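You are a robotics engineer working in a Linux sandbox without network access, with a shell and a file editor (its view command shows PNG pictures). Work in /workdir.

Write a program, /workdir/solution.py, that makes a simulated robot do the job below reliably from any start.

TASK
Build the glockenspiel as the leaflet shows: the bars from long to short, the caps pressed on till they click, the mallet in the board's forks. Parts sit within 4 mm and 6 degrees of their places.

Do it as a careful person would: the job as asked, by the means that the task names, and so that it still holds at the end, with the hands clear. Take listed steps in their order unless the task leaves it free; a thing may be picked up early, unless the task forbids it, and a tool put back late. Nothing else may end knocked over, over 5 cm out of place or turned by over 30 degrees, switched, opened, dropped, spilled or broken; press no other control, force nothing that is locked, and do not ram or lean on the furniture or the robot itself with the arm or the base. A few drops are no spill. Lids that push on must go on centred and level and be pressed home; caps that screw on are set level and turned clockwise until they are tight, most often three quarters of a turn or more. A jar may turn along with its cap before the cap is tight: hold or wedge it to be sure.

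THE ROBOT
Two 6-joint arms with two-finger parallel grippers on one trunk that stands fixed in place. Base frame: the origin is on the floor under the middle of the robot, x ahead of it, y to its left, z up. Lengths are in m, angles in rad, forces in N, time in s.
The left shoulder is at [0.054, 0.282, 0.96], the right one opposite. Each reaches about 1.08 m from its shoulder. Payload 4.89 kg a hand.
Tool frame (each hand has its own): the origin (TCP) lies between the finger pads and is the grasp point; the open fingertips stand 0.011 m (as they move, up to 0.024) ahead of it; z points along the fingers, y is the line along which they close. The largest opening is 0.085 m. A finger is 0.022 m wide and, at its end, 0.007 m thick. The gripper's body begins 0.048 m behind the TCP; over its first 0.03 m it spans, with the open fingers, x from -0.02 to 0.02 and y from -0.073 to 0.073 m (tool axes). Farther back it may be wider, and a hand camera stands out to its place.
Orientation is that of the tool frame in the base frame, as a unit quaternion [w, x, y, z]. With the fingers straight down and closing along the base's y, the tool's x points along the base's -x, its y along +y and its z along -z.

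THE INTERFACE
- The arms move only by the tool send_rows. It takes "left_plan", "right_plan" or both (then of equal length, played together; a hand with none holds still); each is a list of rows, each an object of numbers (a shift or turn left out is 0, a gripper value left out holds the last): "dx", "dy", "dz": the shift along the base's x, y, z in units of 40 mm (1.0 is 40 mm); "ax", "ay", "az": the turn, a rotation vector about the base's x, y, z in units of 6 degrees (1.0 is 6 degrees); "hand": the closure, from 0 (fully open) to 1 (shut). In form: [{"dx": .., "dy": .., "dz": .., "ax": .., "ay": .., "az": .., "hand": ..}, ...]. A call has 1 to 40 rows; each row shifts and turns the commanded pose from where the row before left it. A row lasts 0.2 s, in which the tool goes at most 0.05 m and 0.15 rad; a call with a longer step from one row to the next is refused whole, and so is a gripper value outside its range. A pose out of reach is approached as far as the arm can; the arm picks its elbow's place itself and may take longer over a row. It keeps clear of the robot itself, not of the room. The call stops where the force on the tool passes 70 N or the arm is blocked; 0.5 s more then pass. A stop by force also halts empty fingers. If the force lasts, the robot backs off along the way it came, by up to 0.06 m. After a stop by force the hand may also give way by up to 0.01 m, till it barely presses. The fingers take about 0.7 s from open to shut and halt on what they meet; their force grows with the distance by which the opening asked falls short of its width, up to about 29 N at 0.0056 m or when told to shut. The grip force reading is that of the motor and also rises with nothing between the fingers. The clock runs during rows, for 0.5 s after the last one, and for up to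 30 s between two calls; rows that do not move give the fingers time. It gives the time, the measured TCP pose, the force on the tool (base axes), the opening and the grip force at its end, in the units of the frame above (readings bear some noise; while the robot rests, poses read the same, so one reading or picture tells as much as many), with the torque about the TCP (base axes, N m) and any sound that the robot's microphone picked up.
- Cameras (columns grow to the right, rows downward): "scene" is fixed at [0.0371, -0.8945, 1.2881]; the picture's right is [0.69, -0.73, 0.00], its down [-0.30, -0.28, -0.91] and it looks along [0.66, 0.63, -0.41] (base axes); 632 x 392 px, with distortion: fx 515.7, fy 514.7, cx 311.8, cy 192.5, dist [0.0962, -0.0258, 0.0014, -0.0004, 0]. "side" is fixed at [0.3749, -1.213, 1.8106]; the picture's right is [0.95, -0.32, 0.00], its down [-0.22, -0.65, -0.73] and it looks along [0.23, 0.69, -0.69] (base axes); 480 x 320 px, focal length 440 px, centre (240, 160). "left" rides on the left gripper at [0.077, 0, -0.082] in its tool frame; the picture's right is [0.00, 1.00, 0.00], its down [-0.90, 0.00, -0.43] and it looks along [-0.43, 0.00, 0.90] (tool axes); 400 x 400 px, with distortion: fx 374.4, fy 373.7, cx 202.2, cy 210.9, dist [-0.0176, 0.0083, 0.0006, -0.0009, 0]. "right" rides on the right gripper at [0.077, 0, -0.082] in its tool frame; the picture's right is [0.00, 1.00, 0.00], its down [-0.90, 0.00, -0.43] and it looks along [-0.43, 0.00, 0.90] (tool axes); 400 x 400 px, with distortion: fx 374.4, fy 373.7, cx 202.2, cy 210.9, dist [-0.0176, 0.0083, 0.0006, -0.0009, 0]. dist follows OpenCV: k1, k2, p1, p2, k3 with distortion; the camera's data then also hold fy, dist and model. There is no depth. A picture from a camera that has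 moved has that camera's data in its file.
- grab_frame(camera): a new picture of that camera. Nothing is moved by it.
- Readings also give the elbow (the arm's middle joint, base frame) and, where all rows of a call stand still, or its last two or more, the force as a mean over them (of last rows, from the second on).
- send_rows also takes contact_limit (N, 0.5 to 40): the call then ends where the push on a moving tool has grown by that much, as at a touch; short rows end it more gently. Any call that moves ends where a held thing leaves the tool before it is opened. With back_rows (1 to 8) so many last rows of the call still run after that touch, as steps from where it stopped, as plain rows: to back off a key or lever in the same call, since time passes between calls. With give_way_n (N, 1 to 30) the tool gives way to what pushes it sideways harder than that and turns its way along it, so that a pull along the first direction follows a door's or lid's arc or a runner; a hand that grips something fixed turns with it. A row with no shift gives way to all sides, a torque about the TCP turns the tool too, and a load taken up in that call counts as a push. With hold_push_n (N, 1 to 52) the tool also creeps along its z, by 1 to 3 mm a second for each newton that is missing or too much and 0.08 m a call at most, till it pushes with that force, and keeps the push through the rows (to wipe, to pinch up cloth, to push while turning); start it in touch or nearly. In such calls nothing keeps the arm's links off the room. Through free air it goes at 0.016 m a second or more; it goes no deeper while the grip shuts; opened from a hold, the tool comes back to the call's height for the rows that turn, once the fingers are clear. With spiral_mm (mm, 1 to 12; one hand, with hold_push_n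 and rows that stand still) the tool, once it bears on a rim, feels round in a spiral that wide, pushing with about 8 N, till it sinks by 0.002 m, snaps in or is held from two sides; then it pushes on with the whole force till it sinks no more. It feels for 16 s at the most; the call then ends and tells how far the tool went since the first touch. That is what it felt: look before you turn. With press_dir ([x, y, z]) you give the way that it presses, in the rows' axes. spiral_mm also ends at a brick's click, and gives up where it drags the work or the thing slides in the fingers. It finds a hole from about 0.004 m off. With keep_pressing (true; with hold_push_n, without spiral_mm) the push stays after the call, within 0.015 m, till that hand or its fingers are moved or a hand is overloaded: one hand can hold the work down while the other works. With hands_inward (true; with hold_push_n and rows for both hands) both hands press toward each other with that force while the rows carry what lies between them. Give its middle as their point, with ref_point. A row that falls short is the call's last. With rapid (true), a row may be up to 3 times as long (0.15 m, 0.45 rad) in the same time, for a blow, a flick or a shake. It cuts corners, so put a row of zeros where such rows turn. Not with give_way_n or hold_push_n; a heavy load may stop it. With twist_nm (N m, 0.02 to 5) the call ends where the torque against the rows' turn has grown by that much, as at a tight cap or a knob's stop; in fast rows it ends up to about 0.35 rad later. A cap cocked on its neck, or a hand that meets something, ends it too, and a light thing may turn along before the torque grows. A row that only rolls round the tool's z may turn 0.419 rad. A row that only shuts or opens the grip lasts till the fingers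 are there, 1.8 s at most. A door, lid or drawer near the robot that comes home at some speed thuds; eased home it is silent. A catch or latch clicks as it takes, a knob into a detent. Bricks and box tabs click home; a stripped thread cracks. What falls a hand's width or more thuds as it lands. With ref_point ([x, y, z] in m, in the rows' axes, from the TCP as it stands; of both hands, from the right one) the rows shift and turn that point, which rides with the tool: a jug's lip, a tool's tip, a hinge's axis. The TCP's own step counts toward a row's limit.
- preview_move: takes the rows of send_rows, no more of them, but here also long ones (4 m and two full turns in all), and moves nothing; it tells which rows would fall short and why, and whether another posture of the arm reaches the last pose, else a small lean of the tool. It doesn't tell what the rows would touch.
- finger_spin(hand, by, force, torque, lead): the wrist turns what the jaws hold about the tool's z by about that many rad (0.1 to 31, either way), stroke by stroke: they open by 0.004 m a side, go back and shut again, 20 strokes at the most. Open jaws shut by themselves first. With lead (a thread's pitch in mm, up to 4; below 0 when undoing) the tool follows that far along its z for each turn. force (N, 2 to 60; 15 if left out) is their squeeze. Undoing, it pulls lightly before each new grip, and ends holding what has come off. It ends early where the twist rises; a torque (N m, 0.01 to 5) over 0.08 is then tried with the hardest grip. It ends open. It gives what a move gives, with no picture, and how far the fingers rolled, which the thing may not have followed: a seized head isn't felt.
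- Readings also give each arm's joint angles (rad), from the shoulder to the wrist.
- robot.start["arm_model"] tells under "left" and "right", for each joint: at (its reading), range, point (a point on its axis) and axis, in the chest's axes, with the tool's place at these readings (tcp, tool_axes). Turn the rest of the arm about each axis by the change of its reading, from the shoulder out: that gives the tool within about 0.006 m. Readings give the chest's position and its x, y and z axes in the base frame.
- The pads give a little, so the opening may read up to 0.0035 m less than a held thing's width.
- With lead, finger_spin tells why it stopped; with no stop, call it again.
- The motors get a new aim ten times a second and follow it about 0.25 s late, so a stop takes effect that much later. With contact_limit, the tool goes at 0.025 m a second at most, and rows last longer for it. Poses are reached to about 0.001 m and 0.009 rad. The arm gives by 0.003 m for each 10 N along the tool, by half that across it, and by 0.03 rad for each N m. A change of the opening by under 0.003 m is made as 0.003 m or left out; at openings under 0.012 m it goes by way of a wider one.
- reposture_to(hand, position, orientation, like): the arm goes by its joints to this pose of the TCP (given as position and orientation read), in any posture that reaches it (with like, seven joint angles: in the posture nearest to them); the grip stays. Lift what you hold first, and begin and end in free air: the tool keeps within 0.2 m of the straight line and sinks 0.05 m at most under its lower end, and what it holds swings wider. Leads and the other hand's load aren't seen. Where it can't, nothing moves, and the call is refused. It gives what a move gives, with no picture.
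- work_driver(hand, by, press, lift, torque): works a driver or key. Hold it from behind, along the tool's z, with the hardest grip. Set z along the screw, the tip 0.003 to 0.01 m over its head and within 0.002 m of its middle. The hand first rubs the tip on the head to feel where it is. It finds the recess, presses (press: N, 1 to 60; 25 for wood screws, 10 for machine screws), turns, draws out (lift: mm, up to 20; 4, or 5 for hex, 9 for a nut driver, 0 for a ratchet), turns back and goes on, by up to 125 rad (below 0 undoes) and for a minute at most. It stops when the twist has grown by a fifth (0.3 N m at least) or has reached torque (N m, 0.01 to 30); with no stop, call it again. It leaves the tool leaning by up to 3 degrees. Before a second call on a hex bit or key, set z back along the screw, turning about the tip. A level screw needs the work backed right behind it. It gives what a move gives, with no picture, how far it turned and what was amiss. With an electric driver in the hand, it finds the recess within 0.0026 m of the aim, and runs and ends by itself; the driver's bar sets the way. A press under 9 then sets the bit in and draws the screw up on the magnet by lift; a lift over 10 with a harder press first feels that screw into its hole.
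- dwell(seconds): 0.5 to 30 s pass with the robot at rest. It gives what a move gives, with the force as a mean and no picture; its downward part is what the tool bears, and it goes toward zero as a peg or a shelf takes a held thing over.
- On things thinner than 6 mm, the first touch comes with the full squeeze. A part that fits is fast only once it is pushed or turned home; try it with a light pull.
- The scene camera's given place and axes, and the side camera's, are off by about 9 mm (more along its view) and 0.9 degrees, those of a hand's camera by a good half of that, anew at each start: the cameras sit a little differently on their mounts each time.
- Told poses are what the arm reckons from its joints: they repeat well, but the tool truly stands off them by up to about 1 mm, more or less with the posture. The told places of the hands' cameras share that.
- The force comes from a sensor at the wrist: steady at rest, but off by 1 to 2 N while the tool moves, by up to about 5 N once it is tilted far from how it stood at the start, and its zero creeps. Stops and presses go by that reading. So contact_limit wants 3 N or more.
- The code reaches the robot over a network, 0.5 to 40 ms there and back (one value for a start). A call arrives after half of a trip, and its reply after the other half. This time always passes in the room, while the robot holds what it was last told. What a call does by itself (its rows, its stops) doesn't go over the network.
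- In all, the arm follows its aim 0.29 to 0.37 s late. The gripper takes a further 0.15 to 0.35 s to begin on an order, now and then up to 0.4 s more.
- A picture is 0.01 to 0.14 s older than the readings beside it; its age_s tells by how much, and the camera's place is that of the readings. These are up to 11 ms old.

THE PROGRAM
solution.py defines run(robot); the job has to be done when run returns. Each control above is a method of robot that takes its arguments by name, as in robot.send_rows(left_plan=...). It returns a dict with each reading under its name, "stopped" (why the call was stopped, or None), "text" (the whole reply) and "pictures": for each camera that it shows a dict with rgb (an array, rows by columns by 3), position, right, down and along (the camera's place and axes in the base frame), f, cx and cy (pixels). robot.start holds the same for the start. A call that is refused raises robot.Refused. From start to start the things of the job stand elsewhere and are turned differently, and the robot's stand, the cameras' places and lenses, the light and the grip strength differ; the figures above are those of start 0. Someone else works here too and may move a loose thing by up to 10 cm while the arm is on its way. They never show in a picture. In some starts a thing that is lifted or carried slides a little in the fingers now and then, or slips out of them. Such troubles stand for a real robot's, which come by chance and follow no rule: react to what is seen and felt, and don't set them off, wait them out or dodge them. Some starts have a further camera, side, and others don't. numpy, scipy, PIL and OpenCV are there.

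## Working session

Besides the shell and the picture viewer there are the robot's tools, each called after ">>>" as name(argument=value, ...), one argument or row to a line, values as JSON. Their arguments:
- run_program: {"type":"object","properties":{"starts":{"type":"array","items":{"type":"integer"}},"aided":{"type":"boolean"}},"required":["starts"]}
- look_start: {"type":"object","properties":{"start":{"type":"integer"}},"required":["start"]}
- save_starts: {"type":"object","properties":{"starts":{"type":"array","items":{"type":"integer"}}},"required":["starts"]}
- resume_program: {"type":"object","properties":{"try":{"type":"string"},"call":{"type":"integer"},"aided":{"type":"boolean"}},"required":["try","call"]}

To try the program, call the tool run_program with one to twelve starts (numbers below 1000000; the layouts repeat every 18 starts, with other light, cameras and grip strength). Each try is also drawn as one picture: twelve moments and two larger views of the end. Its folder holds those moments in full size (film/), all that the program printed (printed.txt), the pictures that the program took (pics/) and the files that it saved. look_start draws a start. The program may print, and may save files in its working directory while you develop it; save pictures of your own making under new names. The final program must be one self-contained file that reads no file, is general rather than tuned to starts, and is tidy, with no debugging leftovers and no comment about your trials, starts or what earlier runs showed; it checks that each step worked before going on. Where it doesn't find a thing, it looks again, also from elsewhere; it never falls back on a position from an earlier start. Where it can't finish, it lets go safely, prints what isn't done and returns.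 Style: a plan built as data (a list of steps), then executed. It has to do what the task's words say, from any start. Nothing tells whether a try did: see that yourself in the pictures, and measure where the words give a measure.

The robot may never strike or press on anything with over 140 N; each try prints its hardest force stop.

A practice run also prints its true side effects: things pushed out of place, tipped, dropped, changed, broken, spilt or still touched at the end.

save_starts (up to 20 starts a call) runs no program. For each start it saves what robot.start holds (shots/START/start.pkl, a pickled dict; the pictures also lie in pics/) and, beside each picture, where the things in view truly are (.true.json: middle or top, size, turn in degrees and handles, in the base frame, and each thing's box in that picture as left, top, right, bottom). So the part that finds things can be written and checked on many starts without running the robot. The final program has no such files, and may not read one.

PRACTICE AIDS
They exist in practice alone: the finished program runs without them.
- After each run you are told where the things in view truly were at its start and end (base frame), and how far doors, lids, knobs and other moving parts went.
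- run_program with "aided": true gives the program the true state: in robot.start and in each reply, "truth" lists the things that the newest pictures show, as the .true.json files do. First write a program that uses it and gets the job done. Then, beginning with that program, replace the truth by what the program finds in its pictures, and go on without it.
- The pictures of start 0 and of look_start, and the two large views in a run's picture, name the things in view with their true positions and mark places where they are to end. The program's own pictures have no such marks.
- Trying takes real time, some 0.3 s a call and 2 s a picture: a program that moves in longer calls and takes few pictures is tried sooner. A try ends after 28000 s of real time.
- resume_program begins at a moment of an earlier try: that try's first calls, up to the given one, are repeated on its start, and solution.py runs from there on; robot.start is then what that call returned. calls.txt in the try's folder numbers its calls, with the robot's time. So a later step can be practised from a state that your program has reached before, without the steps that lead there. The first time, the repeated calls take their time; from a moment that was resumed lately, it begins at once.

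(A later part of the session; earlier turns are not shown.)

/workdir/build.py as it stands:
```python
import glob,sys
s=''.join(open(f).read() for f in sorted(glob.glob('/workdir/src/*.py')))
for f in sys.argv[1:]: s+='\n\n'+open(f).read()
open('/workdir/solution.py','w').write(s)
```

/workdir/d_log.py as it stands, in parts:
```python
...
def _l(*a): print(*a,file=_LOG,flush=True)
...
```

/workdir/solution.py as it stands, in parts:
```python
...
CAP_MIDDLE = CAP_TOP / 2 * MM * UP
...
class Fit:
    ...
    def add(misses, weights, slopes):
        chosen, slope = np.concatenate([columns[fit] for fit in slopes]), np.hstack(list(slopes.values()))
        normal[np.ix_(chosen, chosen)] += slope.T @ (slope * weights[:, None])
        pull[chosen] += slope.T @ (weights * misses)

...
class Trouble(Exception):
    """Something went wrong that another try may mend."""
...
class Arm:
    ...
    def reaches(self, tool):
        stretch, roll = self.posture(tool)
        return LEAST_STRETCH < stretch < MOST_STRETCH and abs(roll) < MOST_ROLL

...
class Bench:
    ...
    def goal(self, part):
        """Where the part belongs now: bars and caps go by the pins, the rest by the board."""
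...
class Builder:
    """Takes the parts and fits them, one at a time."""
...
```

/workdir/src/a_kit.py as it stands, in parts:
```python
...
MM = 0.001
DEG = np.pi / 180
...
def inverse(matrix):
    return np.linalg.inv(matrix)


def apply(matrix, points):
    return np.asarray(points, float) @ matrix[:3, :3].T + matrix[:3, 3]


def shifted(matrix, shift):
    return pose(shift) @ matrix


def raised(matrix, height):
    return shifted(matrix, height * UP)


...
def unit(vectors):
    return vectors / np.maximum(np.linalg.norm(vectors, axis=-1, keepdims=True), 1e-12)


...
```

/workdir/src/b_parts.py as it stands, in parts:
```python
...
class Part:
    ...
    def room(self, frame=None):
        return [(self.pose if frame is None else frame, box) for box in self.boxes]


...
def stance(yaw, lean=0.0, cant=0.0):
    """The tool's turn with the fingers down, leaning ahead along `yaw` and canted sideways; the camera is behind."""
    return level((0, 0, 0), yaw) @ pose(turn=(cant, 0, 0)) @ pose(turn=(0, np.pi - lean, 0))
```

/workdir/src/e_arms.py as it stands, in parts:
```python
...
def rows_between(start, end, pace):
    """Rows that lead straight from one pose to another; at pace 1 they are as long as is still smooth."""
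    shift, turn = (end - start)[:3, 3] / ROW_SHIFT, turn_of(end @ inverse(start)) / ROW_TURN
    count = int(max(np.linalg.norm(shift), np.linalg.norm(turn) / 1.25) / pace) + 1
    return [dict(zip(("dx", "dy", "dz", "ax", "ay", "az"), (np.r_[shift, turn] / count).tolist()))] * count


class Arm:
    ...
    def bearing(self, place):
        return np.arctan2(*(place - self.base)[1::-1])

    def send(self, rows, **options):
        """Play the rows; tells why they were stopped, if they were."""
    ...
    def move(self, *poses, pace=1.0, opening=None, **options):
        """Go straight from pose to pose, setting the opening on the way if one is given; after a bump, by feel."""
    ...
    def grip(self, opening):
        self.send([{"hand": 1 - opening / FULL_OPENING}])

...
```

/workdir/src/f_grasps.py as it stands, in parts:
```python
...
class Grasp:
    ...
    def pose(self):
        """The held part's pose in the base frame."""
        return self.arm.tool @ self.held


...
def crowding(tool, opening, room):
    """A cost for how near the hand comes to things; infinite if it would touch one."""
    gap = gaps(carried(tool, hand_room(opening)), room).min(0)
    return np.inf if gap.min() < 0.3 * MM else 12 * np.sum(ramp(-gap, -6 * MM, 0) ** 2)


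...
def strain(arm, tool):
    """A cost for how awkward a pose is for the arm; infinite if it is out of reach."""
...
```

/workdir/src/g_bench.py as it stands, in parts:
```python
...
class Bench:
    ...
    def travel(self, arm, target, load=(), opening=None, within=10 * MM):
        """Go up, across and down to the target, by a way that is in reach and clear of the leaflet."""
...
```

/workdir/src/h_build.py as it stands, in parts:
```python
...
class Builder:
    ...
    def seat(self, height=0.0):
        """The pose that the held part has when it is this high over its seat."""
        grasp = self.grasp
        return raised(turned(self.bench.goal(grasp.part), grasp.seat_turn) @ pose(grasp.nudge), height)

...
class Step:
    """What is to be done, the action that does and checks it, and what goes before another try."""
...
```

```bash
cd /workdir && cat > d_exp1.py <<'EOF'
# where do caps end that fall over the instrument?
def _exp(b):
    rng=np.random.default_rng(int(_tm.time())); B=b.board.pose; Bi=inverse(B); starts=[c.pose[:3,3] for c in b.caps]
    for c in b.caps: c.pose=None
    def caps(): return [np.array(t['centre']) for t in b.robot.grab_frame(camera='scene')['truth'] if t['name']=='pin cap']
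    for k in range(45):
        C=caps(); room=b.room(); done=False
        for i in rng.permutation(len(C)):
            c=C[i]; opts=[]
            if c[2]<b.table: continue
            for arm,yaw,lean in product(b.arms,np.arange(-90,91,30)*DEG,(0,15*DEG,30*DEG)):
                t=stance(yaw,lean); t=shifted(t,c-apply(t,(0,0,0.0195-0.006*lean)))
                opts.append((strain(arm,t)+crowding(t,0.026,room)+20*lean,arm,t))
            cost,arm,t=min(opts,key=lambda o:o[0])
            if cost>60: continue
            b.travel(arm,raised(t,0.03),opening=0.026); arm.move(t,contact_limit=5); arm.grip(0)
            if arm.opening<0.005: continue
            held=apply(inverse(arm.tool),c)
            while True:
                s=starts[rng.integers(8)]; e=apply(B,b.caps[rng.integers(8)].seat[:3,3]); u=rng.random()
                p=s+(e-s)*u; q=apply(Bi,p)
                if abs(q[0])<160 * MM and abs(q[1])<118*MM: break
            p[2]=b.table+0.0685+0.024*u; d=unit((e-s)*(1,1,0))
            t=stance(arm.bearing(p)+rng.uniform(-.7,.7),rng.uniform(10,45)*DEG,rng.uniform(-20,20)*DEG); t=shifted(t,p-0.03*d-apply(t,held))
            try:
                arm.move(raised(arm.tool,0.07)); arm.move(raised(t,0.02),t)
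                if arm.opening<0.005: continue
                rows=rows_between(t,shifted(t,0.06*d),0.3); rows[0]={**rows[0],'hand':0.7}; arm.send(rows); arm.send([{}]*8)
            except Trouble: continue
            N=caps(); new=[n for n in N if min(np.linalg.norm(n-o) for o in C)>0.002]
            _l('EXP',np.round(q[:2]*1000),[np.round(apply(Bi,n)*1000) for n in new],len(N)); done=True; break
        if not done: break
def make_plan(b,bu): return [Step('exp',_exp,(b,))]
EOF
python3 mkresume.py 049_start169 "fit the red bar's cap" 1 d_exp1.py
```

```text
049_start169 call 248
```

>>> resume_program(
  try="049_start169",
  call=248,
  aided=true,
)

```text
start 169: the program ran to its end; ended at 493 s after 67 calls; force stops 0; side effects: none; picture: runs/051_start169/film.png
truly, at the start (base frame, m): glockenspiel board middle [0.791, -0.004, 0.735], turned -91.0 degrees; red felted rail middle [0.736, -0.21, 0.739], turned 2.0 degrees; green felted rail middle [0.765, -0.262, 0.736], turned 0.0 degrees; red bar middle [0.678, 0.302, 0.734], turned -87.0 degrees; orange bar middle [0.856, 0.303, 0.734], turned -89.0 degrees; yellow bar middle [0.684, 0.192, 0.734], turned -87.0 degrees; green bar middle [0.853, 0.413, 0.734], turned -89.0 degrees; teal bar middle [0.857, 0.248, 0.734], turned -89.0 degrees; blue bar middle [0.675, 0.357, 0.734], turned -87.0 degrees; purple bar middle [0.854, 0.358, 0.734], turned -89.0 degrees; pink bar middle [0.681, 0.247, 0.734], turned -87.0 degrees; mallet middle [0.594, 0.025, 0.741], turned -95.0 degrees; pin cap middle [0.784, -0.342, 0.726], turned 5.0 degrees; pin cap middle [0.635, -0.348, 0.726], turned -167.0 degrees; pin cap middle [0.878, -0.314, 0.726], turned -30.0 degrees; pin cap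 middle [0.953, -0.25, 0.726], turned -89.0 degrees
truly, at the end (base frame, m): glockenspiel board middle [0.791, -0.004, 0.735], turned -91.0 degrees; red felted rail middle [0.847, -0.004, 0.748], turned 86.0 degrees; green felted rail middle [0.772, -0.003, 0.745], turned 93.0 degrees; red bar middle [0.811, 0.109, 0.753], turned -91.0 degrees; orange bar middle [0.811, 0.076, 0.753], turned -91.0 degrees; yellow bar middle [0.81, 0.044, 0.753], turned -91.0 degrees; green bar middle [0.809, 0.012, 0.753], turned -91.0 degrees; teal bar middle [0.809, -0.02, 0.753], turned -91.0 degrees; blue bar middle [0.808, -0.052, 0.753], turned -91.0 degrees; purple bar middle [0.808, -0.084, 0.753], turned -91.0 degrees; pink bar middle [0.807, -0.116, 0.753], turned -91.0 degrees; mallet middle [0.594, 0.025, 0.741], turned -95.0 degrees; pin cap middle [0.938, -0.006, 0.727], turned -4.0 degrees; pin cap middle [0.963, -0.072, 0.726], turned -88.0 degrees; pin cap middle [0.822, -0.148, 0.735], turned -25.0 degrees; pin cap middle [0.608, -0.063, 0.727], turned 122.0 degrees
```

```bash
cd /workdir && grep EXP runs/051_start169/log.txt | sed 's/array//g'; cat runs/051_start169/printed.txt; tail -3 runs/051_start169/log.txt | cut -c1-200; wc -l solution.py solution_050.py
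```

```text
EXP [129.  32.] [([143.,  33.,  15.])] 4
EXP [66. 77.] [([ 52., 100.,  15.])] 4
EXP [74. 59.] [([ 65., 173.,   6.])] 4
EXP [ 57. -98.] [([  61., -182.,    7.])] 4
EXP [19. 54.] [([31., 54., 41.])] 4
EXP [-13.  27.] [([ 8., 13., 43.])] 4
EXP [-26.  66.] [([ -1., 147.,   8.])] 4
   #66 travel r n19  t492 [ 438.6 -456.3 1129.4] F [-0.2, 0.3, 0.3] w85.1   
   #67 travel l n3  t493 [ 439.   452.9 1130.4] F [0.1, -0.2, -0.1] w84.7   
real 82 cpu 2
  2423 solution.py
  2282 solution_050.py
  4705 total
```

```bash
cd /workdir && sed -i 's/np.arange(-90,91,30)\*DEG,(0,15\*DEG,30\*DEG)/np.arange(-90,91,15)*DEG,(0,15*DEG,30*DEG,40*DEG)/; s/if cost>60: continue/if cost>200: continue/; s/0.026/0.021/g' d_exp1.py && python3 mkresume.py 049_start169 "fit the red bar's cap" 1 d_exp1.py
```

```text
049_start169 call 248
```

>>> resume_program(
  try="049_start169",
  call=248,
  aided=true,
)

```text
start 169: the program ran to its end; ended at 546 s after 96 calls; force stops 0; side effects: none; picture: runs/052_start169/film.png
truly, at the start (base frame, m): glockenspiel board middle [0.791, -0.004, 0.735], turned -91.0 degrees; red felted rail middle [0.736, -0.21, 0.739], turned 2.0 degrees; green felted rail middle [0.765, -0.262, 0.736], turned 0.0 degrees; red bar middle [0.678, 0.302, 0.734], turned -87.0 degrees; orange bar middle [0.856, 0.303, 0.734], turned -89.0 degrees; yellow bar middle [0.684, 0.192, 0.734], turned -87.0 degrees; green bar middle [0.853, 0.413, 0.734], turned -89.0 degrees; teal bar middle [0.857, 0.248, 0.734], turned -89.0 degrees; blue bar middle [0.675, 0.357, 0.734], turned -87.0 degrees; purple bar middle [0.854, 0.358, 0.734], turned -89.0 degrees; pink bar middle [0.681, 0.247, 0.734], turned -87.0 degrees; mallet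 middle [0.594, 0.025, 0.741], turned -95.0 degrees; pin cap middle [0.784, -0.342, 0.726], turned 5.0 degrees; pin cap middle [0.635, -0.348, 0.726], turned -167.0 degrees; pin cap middle [0.878, -0.314, 0.726], turned -30.0 degrees; pin cap middle [0.953, -0.25, 0.726], turned -89.0 degrees
truly, at the end (base frame, m): glockenspiel board middle [0.791, -0.004, 0.735], turned -91.0 degrees; red felted rail middle [0.847, -0.004, 0.748], turned 86.0 degrees; green felted rail middle [0.772, -0.003, 0.745], turned 93.0 degrees; red bar middle [0.811, 0.109, 0.753], turned -91.0 degrees; orange bar middle [0.811, 0.076, 0.753], turned -91.0 degrees; yellow bar middle [0.81, 0.044, 0.753], turned -91.0 degrees; green bar middle [0.809, 0.012, 0.753], turned -91.0 degrees; teal bar middle [0.809, -0.02, 0.753], turned -91.0 degrees; blue bar middle [0.808, -0.052, 0.753], turned -91.0 degrees; purple bar middle [0.808, -0.084, 0.753], turned -91.0 degrees; pink bar middle [0.807, -0.116, 0.753], turned -91.0 degrees; mallet middle [0.594, 0.025, 0.741], turned -95.0 degrees; pin cap middle [0.958, -0.228, 0.726], turned 100.0 degrees; pin cap middle [0.974, -0.156, 0.727], turned -47.0 degrees; pin cap middle [0.854, -0.108, 0.735], turned -11.0 degrees; pin cap middle [0.912, 0.067, 0.727], turned 97.0 degrees
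```

>>> resume_program(
  try="049_start169",
  call=248,
  aided=true,
)

```text
start 169: the program ran to its end; ended at 410 s after 13 calls; force stops 0; side effects: none; picture: runs/053_start169/film.png
truly, at the start (base frame, m): glockenspiel board middle [0.791, -0.004, 0.735], turned -91.0 degrees; red felted rail middle [0.736, -0.21, 0.739], turned 2.0 degrees; green felted rail middle [0.765, -0.262, 0.736], turned 0.0 degrees; red bar middle [0.678, 0.302, 0.734], turned -87.0 degrees; orange bar middle [0.856, 0.303, 0.734], turned -89.0 degrees; yellow bar middle [0.684, 0.192, 0.734], turned -87.0 degrees; green bar middle [0.853, 0.413, 0.734], turned -89.0 degrees; teal bar middle [0.857, 0.248, 0.734], turned -89.0 degrees; blue bar middle [0.675, 0.357, 0.734], turned -87.0 degrees; purple bar middle [0.854, 0.358, 0.734], turned -89.0 degrees; pink bar middle [0.681, 0.247, 0.734], turned -87.0 degrees; mallet middle [0.594, 0.025, 0.741], turned -95.0 degrees; pin cap middle [0.784, -0.342, 0.726], turned 5.0 degrees; pin cap middle [0.635, -0.348, 0.726], turned -167.0 degrees; pin cap middle [0.878, -0.314, 0.726], turned -30.0 degrees; pin cap middle [0.953, -0.25, 0.726], turned -89.0 degrees
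truly, at the end (base frame, m):
```

>>> resume_program(
  try="049_start169",
  call=248,
  aided=true,
)

```text
start 169: the program ran to its end; ended at 513 s after 76 calls; force stops 0; side effects: none; picture: runs/054_start169/film.png
truly, at the start (base frame, m): glockenspiel board middle [0.791, -0.004, 0.735], turned -91.0 degrees; red felted rail middle [0.736, -0.21, 0.739], turned 2.0 degrees; green felted rail middle [0.765, -0.262, 0.736], turned 0.0 degrees; red bar middle [0.678, 0.302, 0.734], turned -87.0 degrees; orange bar middle [0.856, 0.303, 0.734], turned -89.0 degrees; yellow bar middle [0.684, 0.192, 0.734], turned -87.0 degrees; green bar middle [0.853, 0.413, 0.734], turned -89.0 degrees; teal bar middle [0.857, 0.248, 0.734], turned -89.0 degrees; blue bar middle [0.675, 0.357, 0.734], turned -87.0 degrees; purple bar middle [0.854, 0.358, 0.734], turned -89.0 degrees; pink bar middle [0.681, 0.247, 0.734], turned -87.0 degrees; mallet middle [0.594, 0.025, 0.741], turned -95.0 degrees; pin cap middle [0.784, -0.342, 0.726], turned 5.0 degrees; pin cap middle [0.635, -0.348, 0.726], turned -167.0 degrees; pin cap middle [0.878, -0.314, 0.726], turned -30.0 degrees; pin cap middle [0.953, -0.25, 0.726], turned -89.0 degrees
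truly, at the end (base frame, m): glockenspiel board middle [0.791, -0.004, 0.735], turned -91.0 degrees; red felted rail middle [0.847, -0.004, 0.748], turned 86.0 degrees; green felted rail middle [0.772, -0.003, 0.745], turned 93.0 degrees; red bar middle [0.811, 0.109, 0.753], turned -91.0 degrees; orange bar middle [0.811, 0.076, 0.753], turned -91.0 degrees; yellow bar middle [0.81, 0.044, 0.753], turned -91.0 degrees; green bar middle [0.809, 0.012, 0.753], turned -91.0 degrees; teal bar middle [0.809, -0.02, 0.753], turned -91.0 degrees; blue bar middle [0.808, -0.052, 0.753], turned -91.0 degrees; purple bar middle [0.808, -0.084, 0.753], turned -91.0 degrees; pink bar middle [0.807, -0.116, 0.753], turned -91.0 degrees; mallet middle [0.594, 0.025, 0.741], turned -95.0 degrees; pin cap middle [0.822, -0.144, 0.735], turned 0.0 degrees; pin cap middle [0.961, 0.01, 0.727], turned 12.0 degrees; pin cap middle [0.645, -0.108, 0.726], turned 36.0 degrees; pin cap middle [0.936, -0.122, 0.726], turned -16.0 degrees
```

```bash
cd /workdir && for r in 052 053 054; do echo $r; grep EXP runs/${r}_start169/log.txt | sed 's/array//g; s/[][(),.]//g; s/  */ /g' | tr '\n' '|'; echo; done
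```

```text
052
EXP 83 101 220 23 7 4|EXP 127 41 206 58 6 4|EXP 69 -97 5 -161 7 4|EXP 121 63 142 72 16 4|EXP 130 100 221 170 7 4|EXP 116 52 146 79 16 102 65 15 4|EXP 89 75 98 98 16 4|EXP -9 58 149 185 7 4|EXP 77 85 96 90 16 4|EXP -81 87 -74 120 8 4|
053
EXP 147 80 0|
054
EXP 104 -23 341 23 7 4|EXP -31 92 -9 107 16 4|EXP -15 55 88 56 42 4|EXP 14 -23 31 50 42 4|EXP 80 114 -17 170 8 4|EXP 22 42 139 33 15 4|EXP 94 48 137 49 35 4|EXP 110 51 350 439 7 4|
```

```bash
cd /workdir && cat > d_drop6.py <<'EOF'
# each cap is let go once on purpose on its way over the board
_DONE=set(); _al=Builder.align; _WATCH.add('pin cap')
def _align(s):
    g=s.grasp; b=s.bench; arm=g.arm
    if g.part.kind!='cap' or g.part.name in _DONE: return _al(s)
    _DONE.add(g.part.name); rng=np.random.default_rng(int(abs(b.board.pose[0,3])*1e9)); Bi=inverse(b.board.pose)
    st=g.pose[:3,3]; e=b.goal(g.part)[:3,3]; held=apply(g.held,CAP_MIDDLE)
    for _ in range(999):
        u=rng.random(); p=st+(e-st)*u; q=apply(Bi,p)
        if abs(q[0])>160*MM or abs(q[1])>118*MM: continue
        p[2]=b.table+0.0685+0.024*u; d=unit((e-st)*(1,1,0))
        t=stance(arm.bearing(p)+rng.uniform(-.7,.7),rng.uniform(10,45)*DEG,rng.uniform(-20,20)*DEG); t=shifted(t,p-0.03*d-apply(t,held))
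        t2=shifted(t,0.06*d)
        if arm.reaches(raised(t,.02)) and arm.reaches(t2) and max(crowding(x,0.026,b.room()) for x in(t,t2))<np.inf: break
    else: return _al(s)
    b.travel(arm,t,g.load)
    rows=rows_between(t,t2,0.3); rows[0]={**rows[0],'hand':0.7}; arm.send(rows); arm.grip(0.0)
    _l('DROP #%d'%_N[0],g.part.name,np.round(q[:2]*1000)); raise Trouble('(let go)')
Builder.align=_align
_mp6=make_plan
def make_plan(b,bu): return [s for s in _mp6(b,bu) if not any(w in s.words for w in('mallet','check'))]
EOF
python3 build.py d_log.py d_drop6.py && python3 -m py_compile solution.py && wc -l solution.py
```

```text
2398 solution.py
```

>>> run_program(
  starts=[227,228,229,230,231,232],
  aided=true,
)

```text
start 227: the program ran to its end; ended at 1842 s after 1062 calls; force stops 0; side effects: none; picture: runs/055_start227/film.png
truly, at the start (base frame, m): glockenspiel board middle [0.813, 0.015, 0.735], turned -86.0 degrees; red felted rail middle [0.84, -0.196, 0.739], turned 175.0 degrees; green felted rail middle [0.764, -0.283, 0.736], turned 176.0 degrees; red bar middle [0.674, 0.335, 0.734], turned -91.0 degrees; orange bar middle [0.879, 0.273, 0.734], turned -91.0 degrees; yellow bar middle [0.671, 0.225, 0.734], turned -91.0 degrees; green bar middle [0.881, 0.383, 0.734], turned -91.0 degrees; teal bar middle [0.878, 0.218, 0.734], turned -91.0 degrees; blue bar middle [0.675, 0.39, 0.734], turned -91.0 degrees; purple bar middle [0.88, 0.328, 0.734], turned -91.0 degrees; pink bar middle [0.672, 0.28, 0.734], turned -91.0 degrees; mallet middle [0.623, 0.078, 0.741], turned -94.0 degrees; pin cap middle [0.697, -0.412, 0.726], turned -131.0 degrees; pin cap middle [0.626, -0.155, 0.726], turned 69.0 degrees; pin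 cap middle [0.877, -0.385, 0.726], turned -3.0 degrees; pin cap middle [0.633, -0.102, 0.726], turned 26.0 degrees
truly, at the end (base frame, m): glockenspiel board middle [0.815, 0.015, 0.735], turned -86.0 degrees; red felted rail middle [0.871, 0.019, 0.748], turned -90.0 degrees; green felted rail middle [0.795, 0.014, 0.745], turned -83.0 degrees; red bar middle [0.826, 0.128, 0.753], turned -86.0 degrees; orange bar middle [0.828, 0.096, 0.753], turned -86.0 degrees; yellow bar middle [0.829, 0.065, 0.753], turned -86.0 degrees; green bar middle [0.832, 0.033, 0.753], turned -86.0 degrees; teal bar middle [0.834, 0.001, 0.753], turned -86.0 degrees; blue bar middle [0.836, -0.031, 0.753], turned -86.0 degrees; purple bar middle [0.838, -0.062, 0.753], turned -86.0 degrees; pink bar middle [0.84, -0.095, 0.753], turned -86.0 degrees; mallet middle [0.623, 0.078, 0.741], turned -94.0 degrees; pin cap middle [0.871, -0.029, 0.763], turned 19.0 degrees; pin cap middle [0.87, 0.067, 0.763], turned -26.0 degrees; pin cap middle [0.871, 0.035, 0.763], turned -42.0 degrees; pin cap middle [0.87, 0.131, 0.763], turned -32.0 degrees
Trying to fit the red bar's cap: (let go).
Trying to fit the orange bar's cap: (let go).
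Trying to fit the yellow bar's cap: (let go).
Trying to fit the green bar's cap: (let go).
Trying to fit the teal bar's cap: (let go).
Trying to fit the blue bar's cap: (let go).
Trying to fit the purple bar's cap: (let go).
Trying to fit the pink bar's cap: (let go).

start 228: the program ran to its end; ended at 7266 s after 3810 calls; force stops 0; side effects: none; picture: runs/055_start228/film.png
truly, at the start (base frame, m): glockenspiel board middle [0.809, -0.048, 0.735], turned 95.0 degrees; red felted rail middle [0.753, -0.268, 0.739], turned 2.0 degrees; green felted rail middle [0.738, -0.308, 0.736], turned 2.0 degrees; red bar middle [0.655, 0.279, 0.734], turned -79.0 degrees; orange bar middle [0.846, 0.213, 0.734], turned -84.0 degrees; yellow bar middle [0.676, 0.171, 0.734], turned -79.0 degrees; green bar middle [0.834, 0.322, 0.734], turned -84.0 degrees; teal bar middle [0.852, 0.158, 0.734], turned -84.0 degrees; blue bar middle [0.644, 0.333, 0.734], turned -79.0 degrees; purple bar middle [0.84, 0.268, 0.734], turned -84.0 degrees; pink bar middle [0.665, 0.225, 0.734], turned -79.0 degrees; mallet middle [0.589, 0.005, 0.741], turned -91.0 degrees; pin cap middle [0.918, -0.404, 0.726], turned 25.0 degrees; pin cap middle [0.767, -0.402, 0.726], turned -8.0 degrees; pin cap middle [0.651, -0.447, 0.726], turned 152.0 degrees; pin cap middle [0.774, -0.364, 0.726], turned -13.0 degrees
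truly, at the end (base frame, m): glockenspiel board middle [0.811, -0.048, 0.735], turned 95.0 degrees; red felted rail middle [0.756, -0.053, 0.748], turned 92.0 degrees; green felted rail middle [0.83, -0.046, 0.745], turned 98.0 degrees; red bar middle [0.802, -0.161, 0.753], turned -84.0 degrees; orange bar middle [0.8, -0.129, 0.753], turned -85.0 degrees; yellow bar middle [0.796, -0.097, 0.753], turned -85.0 degrees; green bar middle [0.794, -0.065, 0.753], turned -85.0 degrees; teal bar middle [0.791, -0.034, 0.753], turned -85.0 degrees; blue bar middle [0.788, -0.002, 0.753], turned -85.0 degrees; purple bar middle [0.785, 0.03, 0.753], turned -84.0 degrees; pink bar middle [0.783, 0.063, 0.753], turned -85.0 degrees; mallet middle [0.589, 0.005, 0.741], turned -91.0 degrees; pin cap middle [0.755, -0.037, 0.763], turned 91.0 degrees; pin cap middle [0.757, -0.101, 0.763], turned 9.0 degrees; pin cap middle [0.736, -0.179, 0.735], turned -45.0 degrees; pin cap middle [0.759, -0.165, 0.763], turned -8.0 degrees
Trying to fit the red bar: it slipped out of the fingers.
Trying to fit the red bar: it slipped out of the fingers.
Trying to fit the red bar's cap: (let go).
Leaving a cap for later: the pink bar's cap is nowhere to be seen.
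Trying to fit the orange bar's cap: (let go).
Trying to fit the yellow bar's cap: (let go).
Trying to fit the green bar's cap: (let go).
Trying to fit the teal bar's cap: (let go).
Leaving a cap for later: it slipped out of the fingers.
Trying to fit the blue bar's cap: (let go).
Leaving a cap for later: there is no room for the fingertips.
Trying to fit the purple bar's cap: (let go).
Leaving a cap for later: there is no room for the fingertips.
Leaving a cap for later: the pink bar's cap is nowhere to be seen.
Trying to fit the purple bar's cap: there is no room for the fingertips.
Leaving a cap for later: there is no room for the fingertips.
Leaving a cap for later: there is no room for the fingertips.
Trying to fit the purple bar's cap: the purple bar's cap is nowhere to be seen.
Leaving a cap for later: the purple bar's cap is nowhere to be seen.
Leaving a cap for later: the pink bar's cap is nowhere to be seen.
Trying to fit the purple bar's cap: the purple bar's cap is nowhere to be seen.
Leaving a cap for later: the purple bar's cap is nowhere to be seen.
Leaving a cap for later: the pink bar's cap is nowhere to be seen.
Trying to fit the purple bar's cap: the purple bar's cap is nowhere to be seen.
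Leaving a cap for later: the purple bar's cap is nowhere to be seen.
Leaving a cap for later: the pink bar's cap is nowhere to be seen.
Trying to fit the purple bar's cap: the purple bar's cap is nowhere to be seen.
Leaving a cap for later: there is no room for the fingertips.
Leaving a cap for later: the pink bar's cap is nowhere to be seen.
Trying to fit the purple bar's cap: there is no room for the fingertips.
Not done: fit the purple bar's cap; press the purple bar's cap home; fit the pink bar's cap; press the pink bar's cap home

start 229: the program ran to its end; ended at 1872 s after 1053 calls; force stops 0; side effects: none; picture: runs/055_start229/film.png
truly, at the start (base frame, m): glockenspiel board middle [0.788, 0.07, 0.735], turned -88.0 degrees; red felted rail middle [0.744, -0.156, 0.739], turned -11.0 degrees; green felted rail middle [0.756, -0.222, 0.736], turned 2.0 degrees; red bar middle [0.694, 0.382, 0.734], turned -92.0 degrees; orange bar middle [0.877, 0.342, 0.734], turned -76.0 degrees; yellow bar middle [0.69, 0.272, 0.734], turned -92.0 degrees; green bar middle [0.849, 0.449, 0.734], turned -76.0 degrees; teal bar middle [0.89, 0.289, 0.734], turned -76.0 degrees; blue bar middle [0.696, 0.437, 0.734], turned -92.0 degrees; purple bar middle [0.863, 0.396, 0.734], turned -76.0 degrees; pink bar middle [0.692, 0.327, 0.734], turned -92.0 degrees; mallet middle [0.61, 0.091, 0.741], turned -85.0 degrees; pin cap middle [0.675, -0.337, 0.726], turned 132.0 degrees; pin cap middle [0.881, -0.262, 0.726], turned 97.0 degrees; pin cap middle [0.81, -0.269, 0.726], turned -25.0 degrees; pin cap middle [0.954, -0.037, 0.726], turned 163.0 degrees
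truly, at the end (base frame, m): glockenspiel board middle [0.79, 0.07, 0.735], turned -88.0 degrees; red felted rail middle [0.846, 0.071, 0.748], turned -91.0 degrees; green felted rail middle [0.77, 0.069, 0.745], turned 95.0 degrees; red bar middle [0.804, 0.183, 0.753], turned -89.0 degrees; orange bar middle [0.805, 0.15, 0.753], turned -89.0 degrees; yellow bar middle [0.807, 0.119, 0.753], turned -89.0 degrees; green bar middle [0.807, 0.087, 0.753], turned -88.0 degrees; teal bar middle [0.809, 0.054, 0.753], turned -89.0 degrees; blue bar middle [0.81, 0.022, 0.753], turned -89.0 degrees; purple bar middle [0.811, -0.009, 0.753], turned -89.0 degrees; pink bar middle [0.812, -0.041, 0.753], turned -88.0 degrees; mallet middle [0.61, 0.091, 0.741], turned -85.0 degrees; pin cap middle [0.845, 0.055, 0.763], turned 11.0 degrees; pin cap middle [0.848, 0.151, 0.763], turned 57.0 degrees; pin cap middle [0.847, 0.119, 0.763], turned 5.0 degrees; pin cap middle [0.849, 0.183, 0.763], turned -155.0 degrees
Trying to fit the red bar's cap: (let go).
Trying to fit the orange bar's cap: (let go).
Trying to fit the yellow bar's cap: (let go).
Trying to fit the green bar's cap: (let go).
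Trying to fit the teal bar's cap: (let go).
Trying to fit the blue bar's cap: (let go).
Trying to fit the purple bar's cap: (let go).
Trying to fit the pink bar's cap: (let go).

start 230: the program ran to its end; ended at 3348 s after 1921 calls; force stops 0; side effects: none; picture: runs/055_start230/film.png
truly, at the start (base frame, m): glockenspiel board middle [0.886, -0.045, 0.735], turned 85.0 degrees; red felted rail middle [0.843, -0.247, 0.739], turned 0.0 degrees; green felted rail middle [0.904, -0.294, 0.736], turned 3.0 degrees; red bar middle [0.765, 0.275, 0.734], turned -96.0 degrees; orange bar middle [0.971, 0.27, 0.734], turned -76.0 degrees; yellow bar middle [0.754, 0.165, 0.734], turned -96.0 degrees; green bar middle [0.945, 0.377, 0.734], turned -76.0 degrees; teal bar middle [0.983, 0.217, 0.734], turned -76.0 degrees; blue bar middle [0.771, 0.33, 0.734], turned -96.0 degrees; purple bar middle [0.958, 0.324, 0.734], turned -76.0 degrees; pink bar middle [0.76, 0.22, 0.734], turned -96.0 degrees; mallet middle [0.706, -0.037, 0.741], turned -89.0 degrees; pin cap middle [0.749, -0.463, 0.726], turned -164.0 degrees; pin cap middle [0.703, -0.387, 0.726], turned 53.0 degrees; pin cap middle [1.091, -0.394, 0.726], turned 91.0 degrees; pin cap middle [1.009, -0.446, 0.726], turned 72.0 degrees
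truly, at the end (base frame, m): glockenspiel board middle [0.888, -0.044, 0.735], turned 85.0 degrees; red felted rail middle [0.833, -0.04, 0.748], turned 82.0 degrees; green felted rail middle [0.907, -0.046, 0.745], turned 88.0 degrees; red bar middle [0.86, -0.156, 0.753], turned -95.0 degrees; orange bar middle [0.862, -0.124, 0.753], turned -95.0 degrees; yellow bar middle [0.865, -0.091, 0.753], turned -95.0 degrees; green bar middle [0.868, -0.06, 0.753], turned -95.0 degrees; teal bar middle [0.87, -0.028, 0.753], turned -95.0 degrees; blue bar middle [0.873, 0.004, 0.753], turned -95.0 degrees; purple bar middle [0.876, 0.038, 0.753], turned -95.0 degrees; pink bar middle [0.879, 0.069, 0.753], turned -94.0 degrees; mallet middle [0.706, -0.037, 0.741], turned -89.0 degrees; pin cap middle [0.84, 0.008, 0.763], turned -79.0 degrees; pin cap middle [0.835, -0.024, 0.763], turned 106.0 degrees; pin cap middle [0.927, -0.174, 0.736], turned 66.0 degrees; pin cap middle [0.844, 0.039, 0.763], turned 144.0 degrees
Trying to fit the red bar's cap: (let go).
Trying to fit the orange bar's cap: (let go).
Trying to fit the yellow bar's cap: (let go).
Trying to fit the green bar's cap: (let go).
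Trying to fit the teal bar's cap: (let go).
Trying to fit the blue bar's cap: (let go).
Leaving a cap for later: there is no room for the fingertips.
Trying to fit the purple bar's cap: (let go).
Leaving a cap for later: there is no room for the fingertips.
Trying to fit the pink bar's cap: there is no room for the fingertips.
Leaving a cap for later: there is no room for the fingertips.
Trying to fit the pink bar's cap: there is no room for the fingertips.
Leaving a cap for later: there is no room for the fingertips.
Trying to fit the pink bar's cap: there is no room for the fingertips.
Leaving a cap for later: there is no room for the fingertips.
Trying to fit the pink bar's cap: there is no room for the fingertips.
Leaving a cap for later: there is no room for the fingertips.
Trying to fit the pink bar's cap: there is no room for the fingertips.
Leaving a cap for later: there is no room for the fingertips.
Trying to fit the pink bar's cap: there is no room for the fingertips.
Leaving a cap for later: there is no room for the fingertips.
Trying to fit the pink bar's cap: there is no room for the fingertips.
Not done: fit the pink bar's cap; press the pink bar's cap home

start 231: the program ran to its end; ended at 2545 s after 1512 calls; force stops 0; side effects: none; picture: runs/055_start231/film.png
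truly, at the start (base frame, m): glockenspiel board middle [0.882, -0.096, 0.735], turned -105.0 degrees; red felted rail middle [0.805, -0.323, 0.739], turned -2.0 degrees; green felted rail middle [0.849, -0.373, 0.736], turned 2.0 degrees; red bar middle [0.73, 0.285, 0.734], turned -96.0 degrees; orange bar middle [0.908, 0.211, 0.734], turned -108.0 degrees; yellow bar middle [0.719, 0.175, 0.734], turned -96.0 degrees; green bar middle [0.943, 0.316, 0.734], turned -108.0 degrees; teal bar middle [0.891, 0.159, 0.734], turned -108.0 degrees; blue bar middle [0.735, 0.34, 0.734], turned -96.0 degrees; purple bar middle [0.926, 0.264, 0.734], turned -108.0 degrees; pink bar middle [0.725, 0.23, 0.734], turned -96.0 degrees; mallet middle [0.676, -0.18, 0.741], turned -98.0 degrees; pin cap middle [0.696, -0.417, 0.726], turned -54.0 degrees; pin cap middle [0.653, -0.375, 0.726], turned -25.0 degrees; pin cap middle [0.729, -0.471, 0.726], turned 100.0 degrees; pin cap middle [0.633, -0.318, 0.726], turned 139.0 degrees
truly, at the end (base frame, m): glockenspiel board middle [0.883, -0.096, 0.735], turned -105.0 degrees; red felted rail middle [0.937, -0.11, 0.748], turned 72.0 degrees; green felted rail middle [0.864, -0.09, 0.745], turned 78.0 degrees; red bar middle [0.93, 0.009, 0.753], turned -105.0 degrees; orange bar middle [0.922, -0.022, 0.753], turned -105.0 degrees; yellow bar middle [0.914, -0.053, 0.753], turned -105.0 degrees; green bar middle [0.906, -0.084, 0.753], turned -105.0 degrees; teal bar middle [0.897, -0.115, 0.753], turned -105.0 degrees; blue bar middle [0.888, -0.145, 0.753], turned -106.0 degrees; purple bar middle [0.881, -0.177, 0.753], turned -105.0 degrees; pink bar middle [0.873, -0.207, 0.753], turned -106.0 degrees; mallet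 middle [0.676, -0.18, 0.741], turned -98.0 degrees; pin cap middle [0.942, -0.095, 0.763], turned 116.0 degrees; pin cap middle [0.952, -0.065, 0.763], turned 145.0 degrees; pin cap middle [0.922, -0.156, 0.763], turned -17.0 degrees; pin cap middle [0.972, -0.004, 0.763], turned 168.0 degrees
Trying to fit the red bar's cap: (let go).
Leaving a cap for later: there is no room for the fingertips.
Trying to fit the orange bar's cap: it slipped out of the fingers.
Leaving a cap for later: there is no room for the fingertips.
Trying to fit the yellow bar's cap: (let go).
Leaving a cap for later: there is no room for the fingertips.
Trying to fit the green bar's cap: (let go).
Leaving a cap for later: there is no room for the fingertips.
Trying to fit the teal bar's cap: (let go).
Leaving a cap for later: it slipped out of the fingers.
Trying to fit the blue bar's cap: (let go).
Leaving a cap for later: there is no room for the fingertips.
Trying to fit the purple bar's cap: (let go).
Leaving a cap for later: there is no room for the fingertips.
Trying to fit the pink bar's cap: there is no room for the fingertips.
Trying to fit the pink bar's cap: (let go).

start 232: the program ran to its end; ended at 2539 s after 1463 calls; force stops 0; side effects: none; picture: runs/055_start232/film.png
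truly, at the start (base frame, m): glockenspiel board middle [0.777, -0.079, 0.735], turned -91.0 degrees; red felted rail middle [0.766, -0.26, 0.739], turned 0.0 degrees; green felted rail middle [0.777, -0.297, 0.736], turned 0.0 degrees; red bar middle [0.666, 0.275, 0.734], turned -90.0 degrees; orange bar middle [0.869, 0.257, 0.734], turned -117.0 degrees; yellow bar middle [0.665, 0.165, 0.734], turned -90.0 degrees; green bar middle [0.918, 0.355, 0.734], turned -117.0 degrees; teal bar middle [0.844, 0.207, 0.734], turned -117.0 degrees; blue bar middle [0.667, 0.33, 0.734], turned -90.0 degrees; purple bar middle [0.893, 0.306, 0.734], turned -117.0 degrees; pink bar middle [0.666, 0.22, 0.734], turned -90.0 degrees; mallet middle [0.609, -0.029, 0.741], turned -84.0 degrees; pin cap middle [0.786, -0.355, 0.726], turned -26.0 degrees; pin cap middle [0.983, -0.326, 0.726], turned -72.0 degrees; pin cap middle [0.953, -0.086, 0.726], turned 126.0 degrees; pin cap middle [0.731, -0.433, 0.726], turned 84.0 degrees
truly, at the end (base frame, m): glockenspiel board middle [0.778, -0.077, 0.735], turned -91.0 degrees; red felted rail middle [0.834, -0.077, 0.748], turned 86.0 degrees; green felted rail middle [0.759, -0.076, 0.745], turned 92.0 degrees; red bar middle [0.799, 0.036, 0.753], turned -91.0 degrees; orange bar middle [0.799, 0.004, 0.753], turned -91.0 degrees; yellow bar middle [0.798, -0.029, 0.753], turned -91.0 degrees; green bar middle [0.797, -0.06, 0.753], turned -91.0 degrees; teal bar middle [0.798, -0.091, 0.753], turned -91.0 degrees; blue bar middle [0.797, -0.124, 0.753], turned -92.0 degrees; purple bar middle [0.796, -0.156, 0.753], turned -91.0 degrees; pink bar middle [0.796, -0.189, 0.753], turned -93.0 degrees; mallet middle [0.609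, -0.029, 0.741], turned -84.0 degrees; pin cap middle [0.828, -0.157, 0.763], turned -70.0 degrees; pin cap middle [0.841, 0.003, 0.763], turned -8.0 degrees; pin cap middle [0.838, -0.029, 0.763], turned 8.0 degrees; pin cap middle [0.831, -0.125, 0.763], turned 142.0 degrees
Trying to fit the pink bar: it slipped out of the fingers.
Trying to fit the red bar's cap: (let go).
Leaving a cap for later: a fallen cap couldn't be stood up.
Trying to fit the orange bar's cap: it slipped out of the fingers.
Leaving a cap for later: a fallen cap couldn't be stood up.
Trying to fit the yellow bar's cap: (let go).
Trying to fit the green bar's cap: (let go).
Leaving a cap for later: a fallen cap couldn't be stood up.
Trying to fit the teal bar's cap: (let go).
Trying to fit the blue bar's cap: (let go).
Leaving a cap for later: it slipped out of the fingers.
Trying to fit the purple bar's cap: (let go).
Trying to fit the pink bar's cap: (let go).
```

```bash
cd /workdir && sed -n 80,120p d_log.py && for s in 228 230 231 232; do echo == $s; grep -E "^(DROP|TROUBLE|turning NONE|way_out|examine|hole)" runs/055_start$s/log.txt | cut -c1-130 | awk '{k=$0; gsub(/#[0-9]+/,"",k); if(k!=p) print; p=k}' | grep -v "let go" | head -34; done
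```

```text
def hole_end(p,v):
    q=_he(p,v); _l('hole_end',_f(q),np.round(q[:3,2],2)); return q

_ex=Bench.examine; _ma=match; _SC=[]
def match(*a):
    r=_ma(*a); _SC.append(r[0]); return r
def _examine(b,cap):
    _SC.clear(); p=cap.pose; r=_ex(b,cap); _l('examined #%d'%_N[0],_f(p),'%.2f'%max(_SC+[0]),r); return r
Bench.examine=_examine
_wo=way_out
def way_out(m,r):
    s=_wo(m,r); _l("way_out",m.name,np.round(m.middle*1000),np.round(s[0]*1000),np.round(s[1]*1000)); return s
== 228
TROUBLE #114 it slipped out of the fingers
DROP #359 red bar's cap [-127.  112.]
examined #400 (831.9 -110.4 755.7|y0.0 t0.0) 0.38 False
hole_end (744.4 -198.2 735.7|y105.0 t90.0) [-0.26  0.97  0.  ]
examined #406 (742.6 -190.1 729.2|y-0.0 t0.0) 0.84 True
turning NONE pink bar's cap (744.4 -198.2 735.7|y105.0 t90.0) 1020 0.0s
way_out pink bar's cap [ 743. -192.  736.] [ 743. -192.  742.] [-28. -16.   0.]
hole_end (742.5 -198.2 735.7|y90.0 t90.0) [0. 1. 0.]
examined #420 (743.1 -190.6 729.2|y-0.0 t0.0) 0.78 True
turning NONE pink bar's cap (742.5 -198.2 735.7|y90.0 t90.0) 1020 0.0s
way_out pink bar's cap [ 742. -192.  736.] [ 742. -192.  742.] [-28. -16.   0.]
examined #436 (727.3 -187.5 755.7|y-0.0 t0.0) 0.41 False
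examined #468 (812.2 15.0 755.7|y0.0 t0.0) 0.38 False
examined #476 (555.5 -541.8 719.7|y0.0 t0.0) 0.47 False
examined #484 (812.6 -46.2 729.2|y-0.0 t0.0) 0.15 False
examined #490 (787.9 -82.0 729.2|y0.0 t0.0) 0.43 False
examined #501 (666.8 172.6 719.1|y-0.0 t0.0) 0.59 False
examined #507 (598.0 81.7 719.1|y-0.0 t0.0) 0.54 False
examined #517 (631.4 348.8 719.1|y0.0 t0.0) 0.61 False
examined #523 (545.3 243.7 719.1|y0.0 t0.0) 0.42 False
examined #531 (840.1 341.6 719.1|y-0.0 t0.0) 0.63 False
examined #537 (823.2 340.1 719.1|y0.0 t0.0) 0.61 False
examined #548 (772.8 14.2 755.7|y0.0 t0.0) 0.50 False
examined #554 (760.0 45.2 755.7|y0.0 t0.0) 0.39 False
examined #562 (476.9 -468.5 719.7|y-0.0 t0.0) 0.43 False
examined #570 (786.8 15.4 755.7|y-0.0 t0.0) 0.52 False
examined #576 (1070.7 -538.1 719.7|y-0.0 t0.0) 0.51 False
examined #585 (851.9 161.6 719.1|y-0.0 t0.0) 0.57 False
examined #591 (834.2 314.9 719.1|y0.0 t0.0) 0.53 False
examined #597 (682.8 175.6 719.1|y-0.0 t0.0) 0.60 False
examined #605 (545.7 449.8 719.1|y-0.0 t0.0) 0.30 False
TROUBLE #607 the pink bar's cap is nowhere to be seen
DROP #639 orange bar's cap [-113.   61.]
hole_end (839.3 -66.4 768.1|y180.0 t180.0) [ 0.  0. -1.]
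== 230
DROP #294 red bar's cap [-139.   73.]
hole_end (944.7 -254.7 725.7|y-30.0 t90.0) [ 0.87 -0.5  -0.  ]
examined #333 (949.6 -257.8 719.0|y-0.0 t0.0) 0.99 True
hole_end (739.5 -272.6 725.7|y-150.0 t90.0) [-0.87 -0.5  -0.  ]
examined #351 (740.2 -274.5 725.8|y-28.9 t89.8) 0.95 True
hole_end (730.8 -278.5 719.2|y0.0 t0.0) [0. 0. 1.]
examined #369 (733.6 -277.4 726.1|y-63.0 t0.1) 1.00 True
DROP #400 orange bar's cap [-134.   67.]
hole_end (786.2 -243.9 725.7|y30.0 t90.0) [0.87 0.5  0.  ]
examined #439 (789.2 -237.1 719.0|y0.0 t0.0) 0.93 True
hole_end (741.3 -280.3 725.7|y180.0 t90.0) [-1.  0. -0.]
examined #457 (740.5 -278.4 725.6|y-86.5 t90.0) 0.89 True
hole_end (734.6 -318.5 719.2|y0.0 t0.0) [0. 0. 1.]
examined #475 (732.8 -317.3 725.7|y-63.0 t0.7) 1.00 True
DROP #508 yellow bar's cap [-63.  53.]
hole_end (872.0 -228.3 732.2|y180.0 t180.0) [ 0.  0. -1.]
examined #547 (871.0 -227.9 719.0|y0.0 t0.0) 0.98 True
hole_end (743.2 -307.4 725.7|y-120.0 t90.0) [-0.5  -0.87 -0.  ]
examined #565 (736.3 -311.8 732.6|y146.9 t90.0) 0.99 True
hole_end (732.9 -320.6 719.2|y0.0 t0.0) [0. 0. 1.]
examined #583 (733.1 -317.2 723.6|y177.2 t0.4) 1.00 True
DROP #614 green bar's cap [-46.  51.]
hole_end (903.9 -106.0 766.1|y-90.0 t135.0) [-0.   -0.71 -0.71]
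examined #654 (901.2 -109.9 755.0|y-0.0 t0.0) 0.82 True
hole_end (722.7 -335.5 725.7|y60.0 t90.0) [0.5  0.87 0.  ]
examined #673 (735.2 -313.9 729.0|y57.3 t45.2) 0.98 True
hole_end (728.8 -318.6 719.2|y0.0 t0.0) [0. 0. 1.]
examined #691 (733.3 -316.7 724.2|y-3.0 t0.3) 1.00 True
DROP #723 teal bar's cap [-33.  68.]
hole_end (768.0 -34.8 725.5|y-90.0 t90.0) [-0. -1. -0.]
examined #763 (767.5 -40.5 719.0|y-0.0 t0.0) 0.77 True
turning NONE pink bar's cap (768.0 -34.8 725.5|y-90.0 t90.0) 1056 0.1s
way_out pink bar's cap [768. -41. 725.] [768. -41. 732.] [-31.   8.   0.]
hole_end (754.9 -31.7 725.5|y-90.0 t90.0) [-0. -1. -0.]
== 231
DROP #282 red bar's cap [-3. 95.]
examined #322 (871.9 -26.0 755.0|y-0.0 t0.0) 0.37 False
examined #328 (879.4 9.2 755.0|y0.0 t0.0) 0.37 False
examined #336 (1003.7 9.1 755.0|y-0.0 t0.0) 0.43 False
examined #343 (878.8 -156.3 755.0|y0.0 t0.0) 0.42 False
hole_end (956.8 -165.3 736.2|y-150.0 t90.0) [-0.87 -0.5  -0.  ]
examined #355 (952.4 -167.7 729.7|y0.0 t0.0) 0.75 True
turning NONE pink bar's cap (956.8 -165.3 736.2|y-150.0 t90.0) 964 0.0s
way_out pink bar's cap [ 951. -169.  736.] [ 951. -169.  743.] [31. -8.  0.]
TROUBLE #355 there is no room for the fingertips
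TROUBLE #389 it slipped out of the fingers
hole_end (941.2 -247.2 736.2|y-120.0 t90.0) [-0.5  -0.87 -0.  ]
examined #421 (938.4 -252.0 728.5|y0.0 t0.0) 0.97 True
hole_end (715.3 -356.2 720.2|y0.0 t0.0) [0. 0. 1.]
examined #439 (715.1 -358.6 726.9|y-65.9 t0.6) 1.00 True
examined #477 (941.3 -181.3 756.2|y-0.0 t0.0) 0.43 False
hole_end (947.1 -174.1 736.2|y45.0 t90.0) [0.71 0.71 0.  ]
examined #483 (951.9 -168.0 729.7|y0.0 t0.0) 0.76 True
turning NONE pink bar's cap (947.1 -174.1 736.2|y45.0 t90.0) 964 0.0s
way_out pink bar's cap [ 952. -170.  736.] [ 952. -170.  743.] [31. -8.  0.]
TROUBLE #483 there is no room for the fingertips
DROP #517 yellow bar's cap [ 83. -13.]
examined #551 (874.3 -228.3 756.2|y-0.0 t0.0) 0.43 False
hole_end (883.8 -166.8 762.7|y30.0 t90.0) [0.87 0.5  0.  ]
examined #557 (887.7 -161.6 756.2|y-0.0 t0.0) 0.82 True
hole_end (726.7 -321.6 726.7|y165.0 t90.0) [-0.97  0.26  0.  ]
examined #575 (725.8 -319.2 726.3|y-78.9 t90.1) 0.85 True
hole_end (674.6 -353.6 720.2|y0.0 t0.0) [0. 0. 1.]
examined #593 (674.5 -354.5 727.9|y113.2 t0.3) 1.00 True
examined #599 (560.6 -523.1 720.2|y-0.0 t0.0) 0.37 False
examined #605 (589.7 -502.3 720.2|y0.0 t0.0) 0.50 False
examined #611 (506.4 -332.0 720.2|y-0.0 t0.0) 0.31 False
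examined #615 (588.3 -531.3 720.1|y0.0 t0.0) 0.50 False
examined #649 (598.0 -97.4 720.2|y0.0 t0.0) 0.47 False
== 232
TROUBLE #248 it slipped out of the fingers
DROP #311 red bar's cap [-100.   73.]
examined #343 (1189.7 215.3 719.0|y-0.0 t0.0) 0.00 False
hole_end (1017.8 192.5 725.5|y165.0 t90.0) [-0.97  0.26  0.  ]
examined #353 (1012.1 194.6 719.0|y0.0 t0.0) 0.79 True
turning NONE pink bar's cap (1017.8 192.5 725.5|y165.0 t90.0) 820 0.0s
way_out pink bar's cap [1011.  194.  726.] [1011.  194.  732.] [-32.   0.   0.]
hole_end (1016.9 179.1 725.5|y165.0 t90.0) [-0.97  0.26  0.  ]
examined #367 (1012.1 184.5 719.0|y-0.0 t0.0) 0.79 True
turning NONE pink bar's cap (1016.9 179.1 725.5|y165.0 t90.0) 820 0.0s
way_out pink bar's cap [1011.  181.  726.] [1011.  181.  732.] [-32.   0.   0.]
hole_end (1016.6 178.2 725.5|y165.0 t90.0) [-0.97  0.26  0.  ]
examined #381 (1011.3 183.9 719.0|y-0.0 t0.0) 0.77 True
turning NONE pink bar's cap (1016.6 178.2 725.5|y165.0 t90.0) 820 0.0s
way_out pink bar's cap [1010.  180.  726.] [1010.  180.  732.] [-32.   0.   0.]
hole_end (1017.9 202.8 725.5|y165.0 t90.0) [-0.97  0.26  0.  ]
examined #395 (1013.5 207.6 719.0|y0.0 t0.0) 0.72 True
turning NONE pink bar's cap (1017.9 202.8 725.5|y165.0 t90.0) 820 0.0s
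way_out pink bar's cap [1012.  204.  726.] [1012.  204.  732.] [-32.   0.   0.]
examined #403 (1212.0 244.8 719.0|y0.0 t0.0) 0.00 False
hole_end (1019.6 202.2 725.5|y165.0 t90.0) [-0.97  0.26  0.  ]
examined #409 (1013.3 204.5 719.0|y0.0 t0.0) 0.79 True
turning NONE pink bar's cap (1019.6 202.2 725.5|y165.0 t90.0) 820 0.0s
way_out pink bar's cap [1013.  204.  726.] [1013.  204.  732.] [-32.   0.   0.]
hole_end (1019.2 202.6 725.5|y165.0 t90.0) [-0.97  0.26  0.  ]
examined #423 (1013.4 207.4 719.0|y0.0 t0.0) 0.78 True
turning NONE pink bar's cap (1019.2 202.6 725.5|y165.0 t90.0) 820 0.0s
way_out pink bar's cap [1013.  204.  726.] [1013.  204.  732.] [-32.   0.   0.]
examined #431 (1226.0 240.4 719.0|y0.0 t0.0) 0.00 False
hole_end (1019.5 203.0 725.5|y165.0 t90.0) [-0.97  0.26  0.  ]
examined #437 (1013.2 207.4 719.0|y0.0 t0.0) 0.80 True
turning NONE pink bar's cap (1019.5 203.0 725.5|y165.0 t90.0) 820 0.0s
way_out pink bar's cap [1013.  205.  726.] [1013.  205.  732.] [-32.   0.   0.]
TROUBLE #442 a fallen cap couldn't be stood up
```

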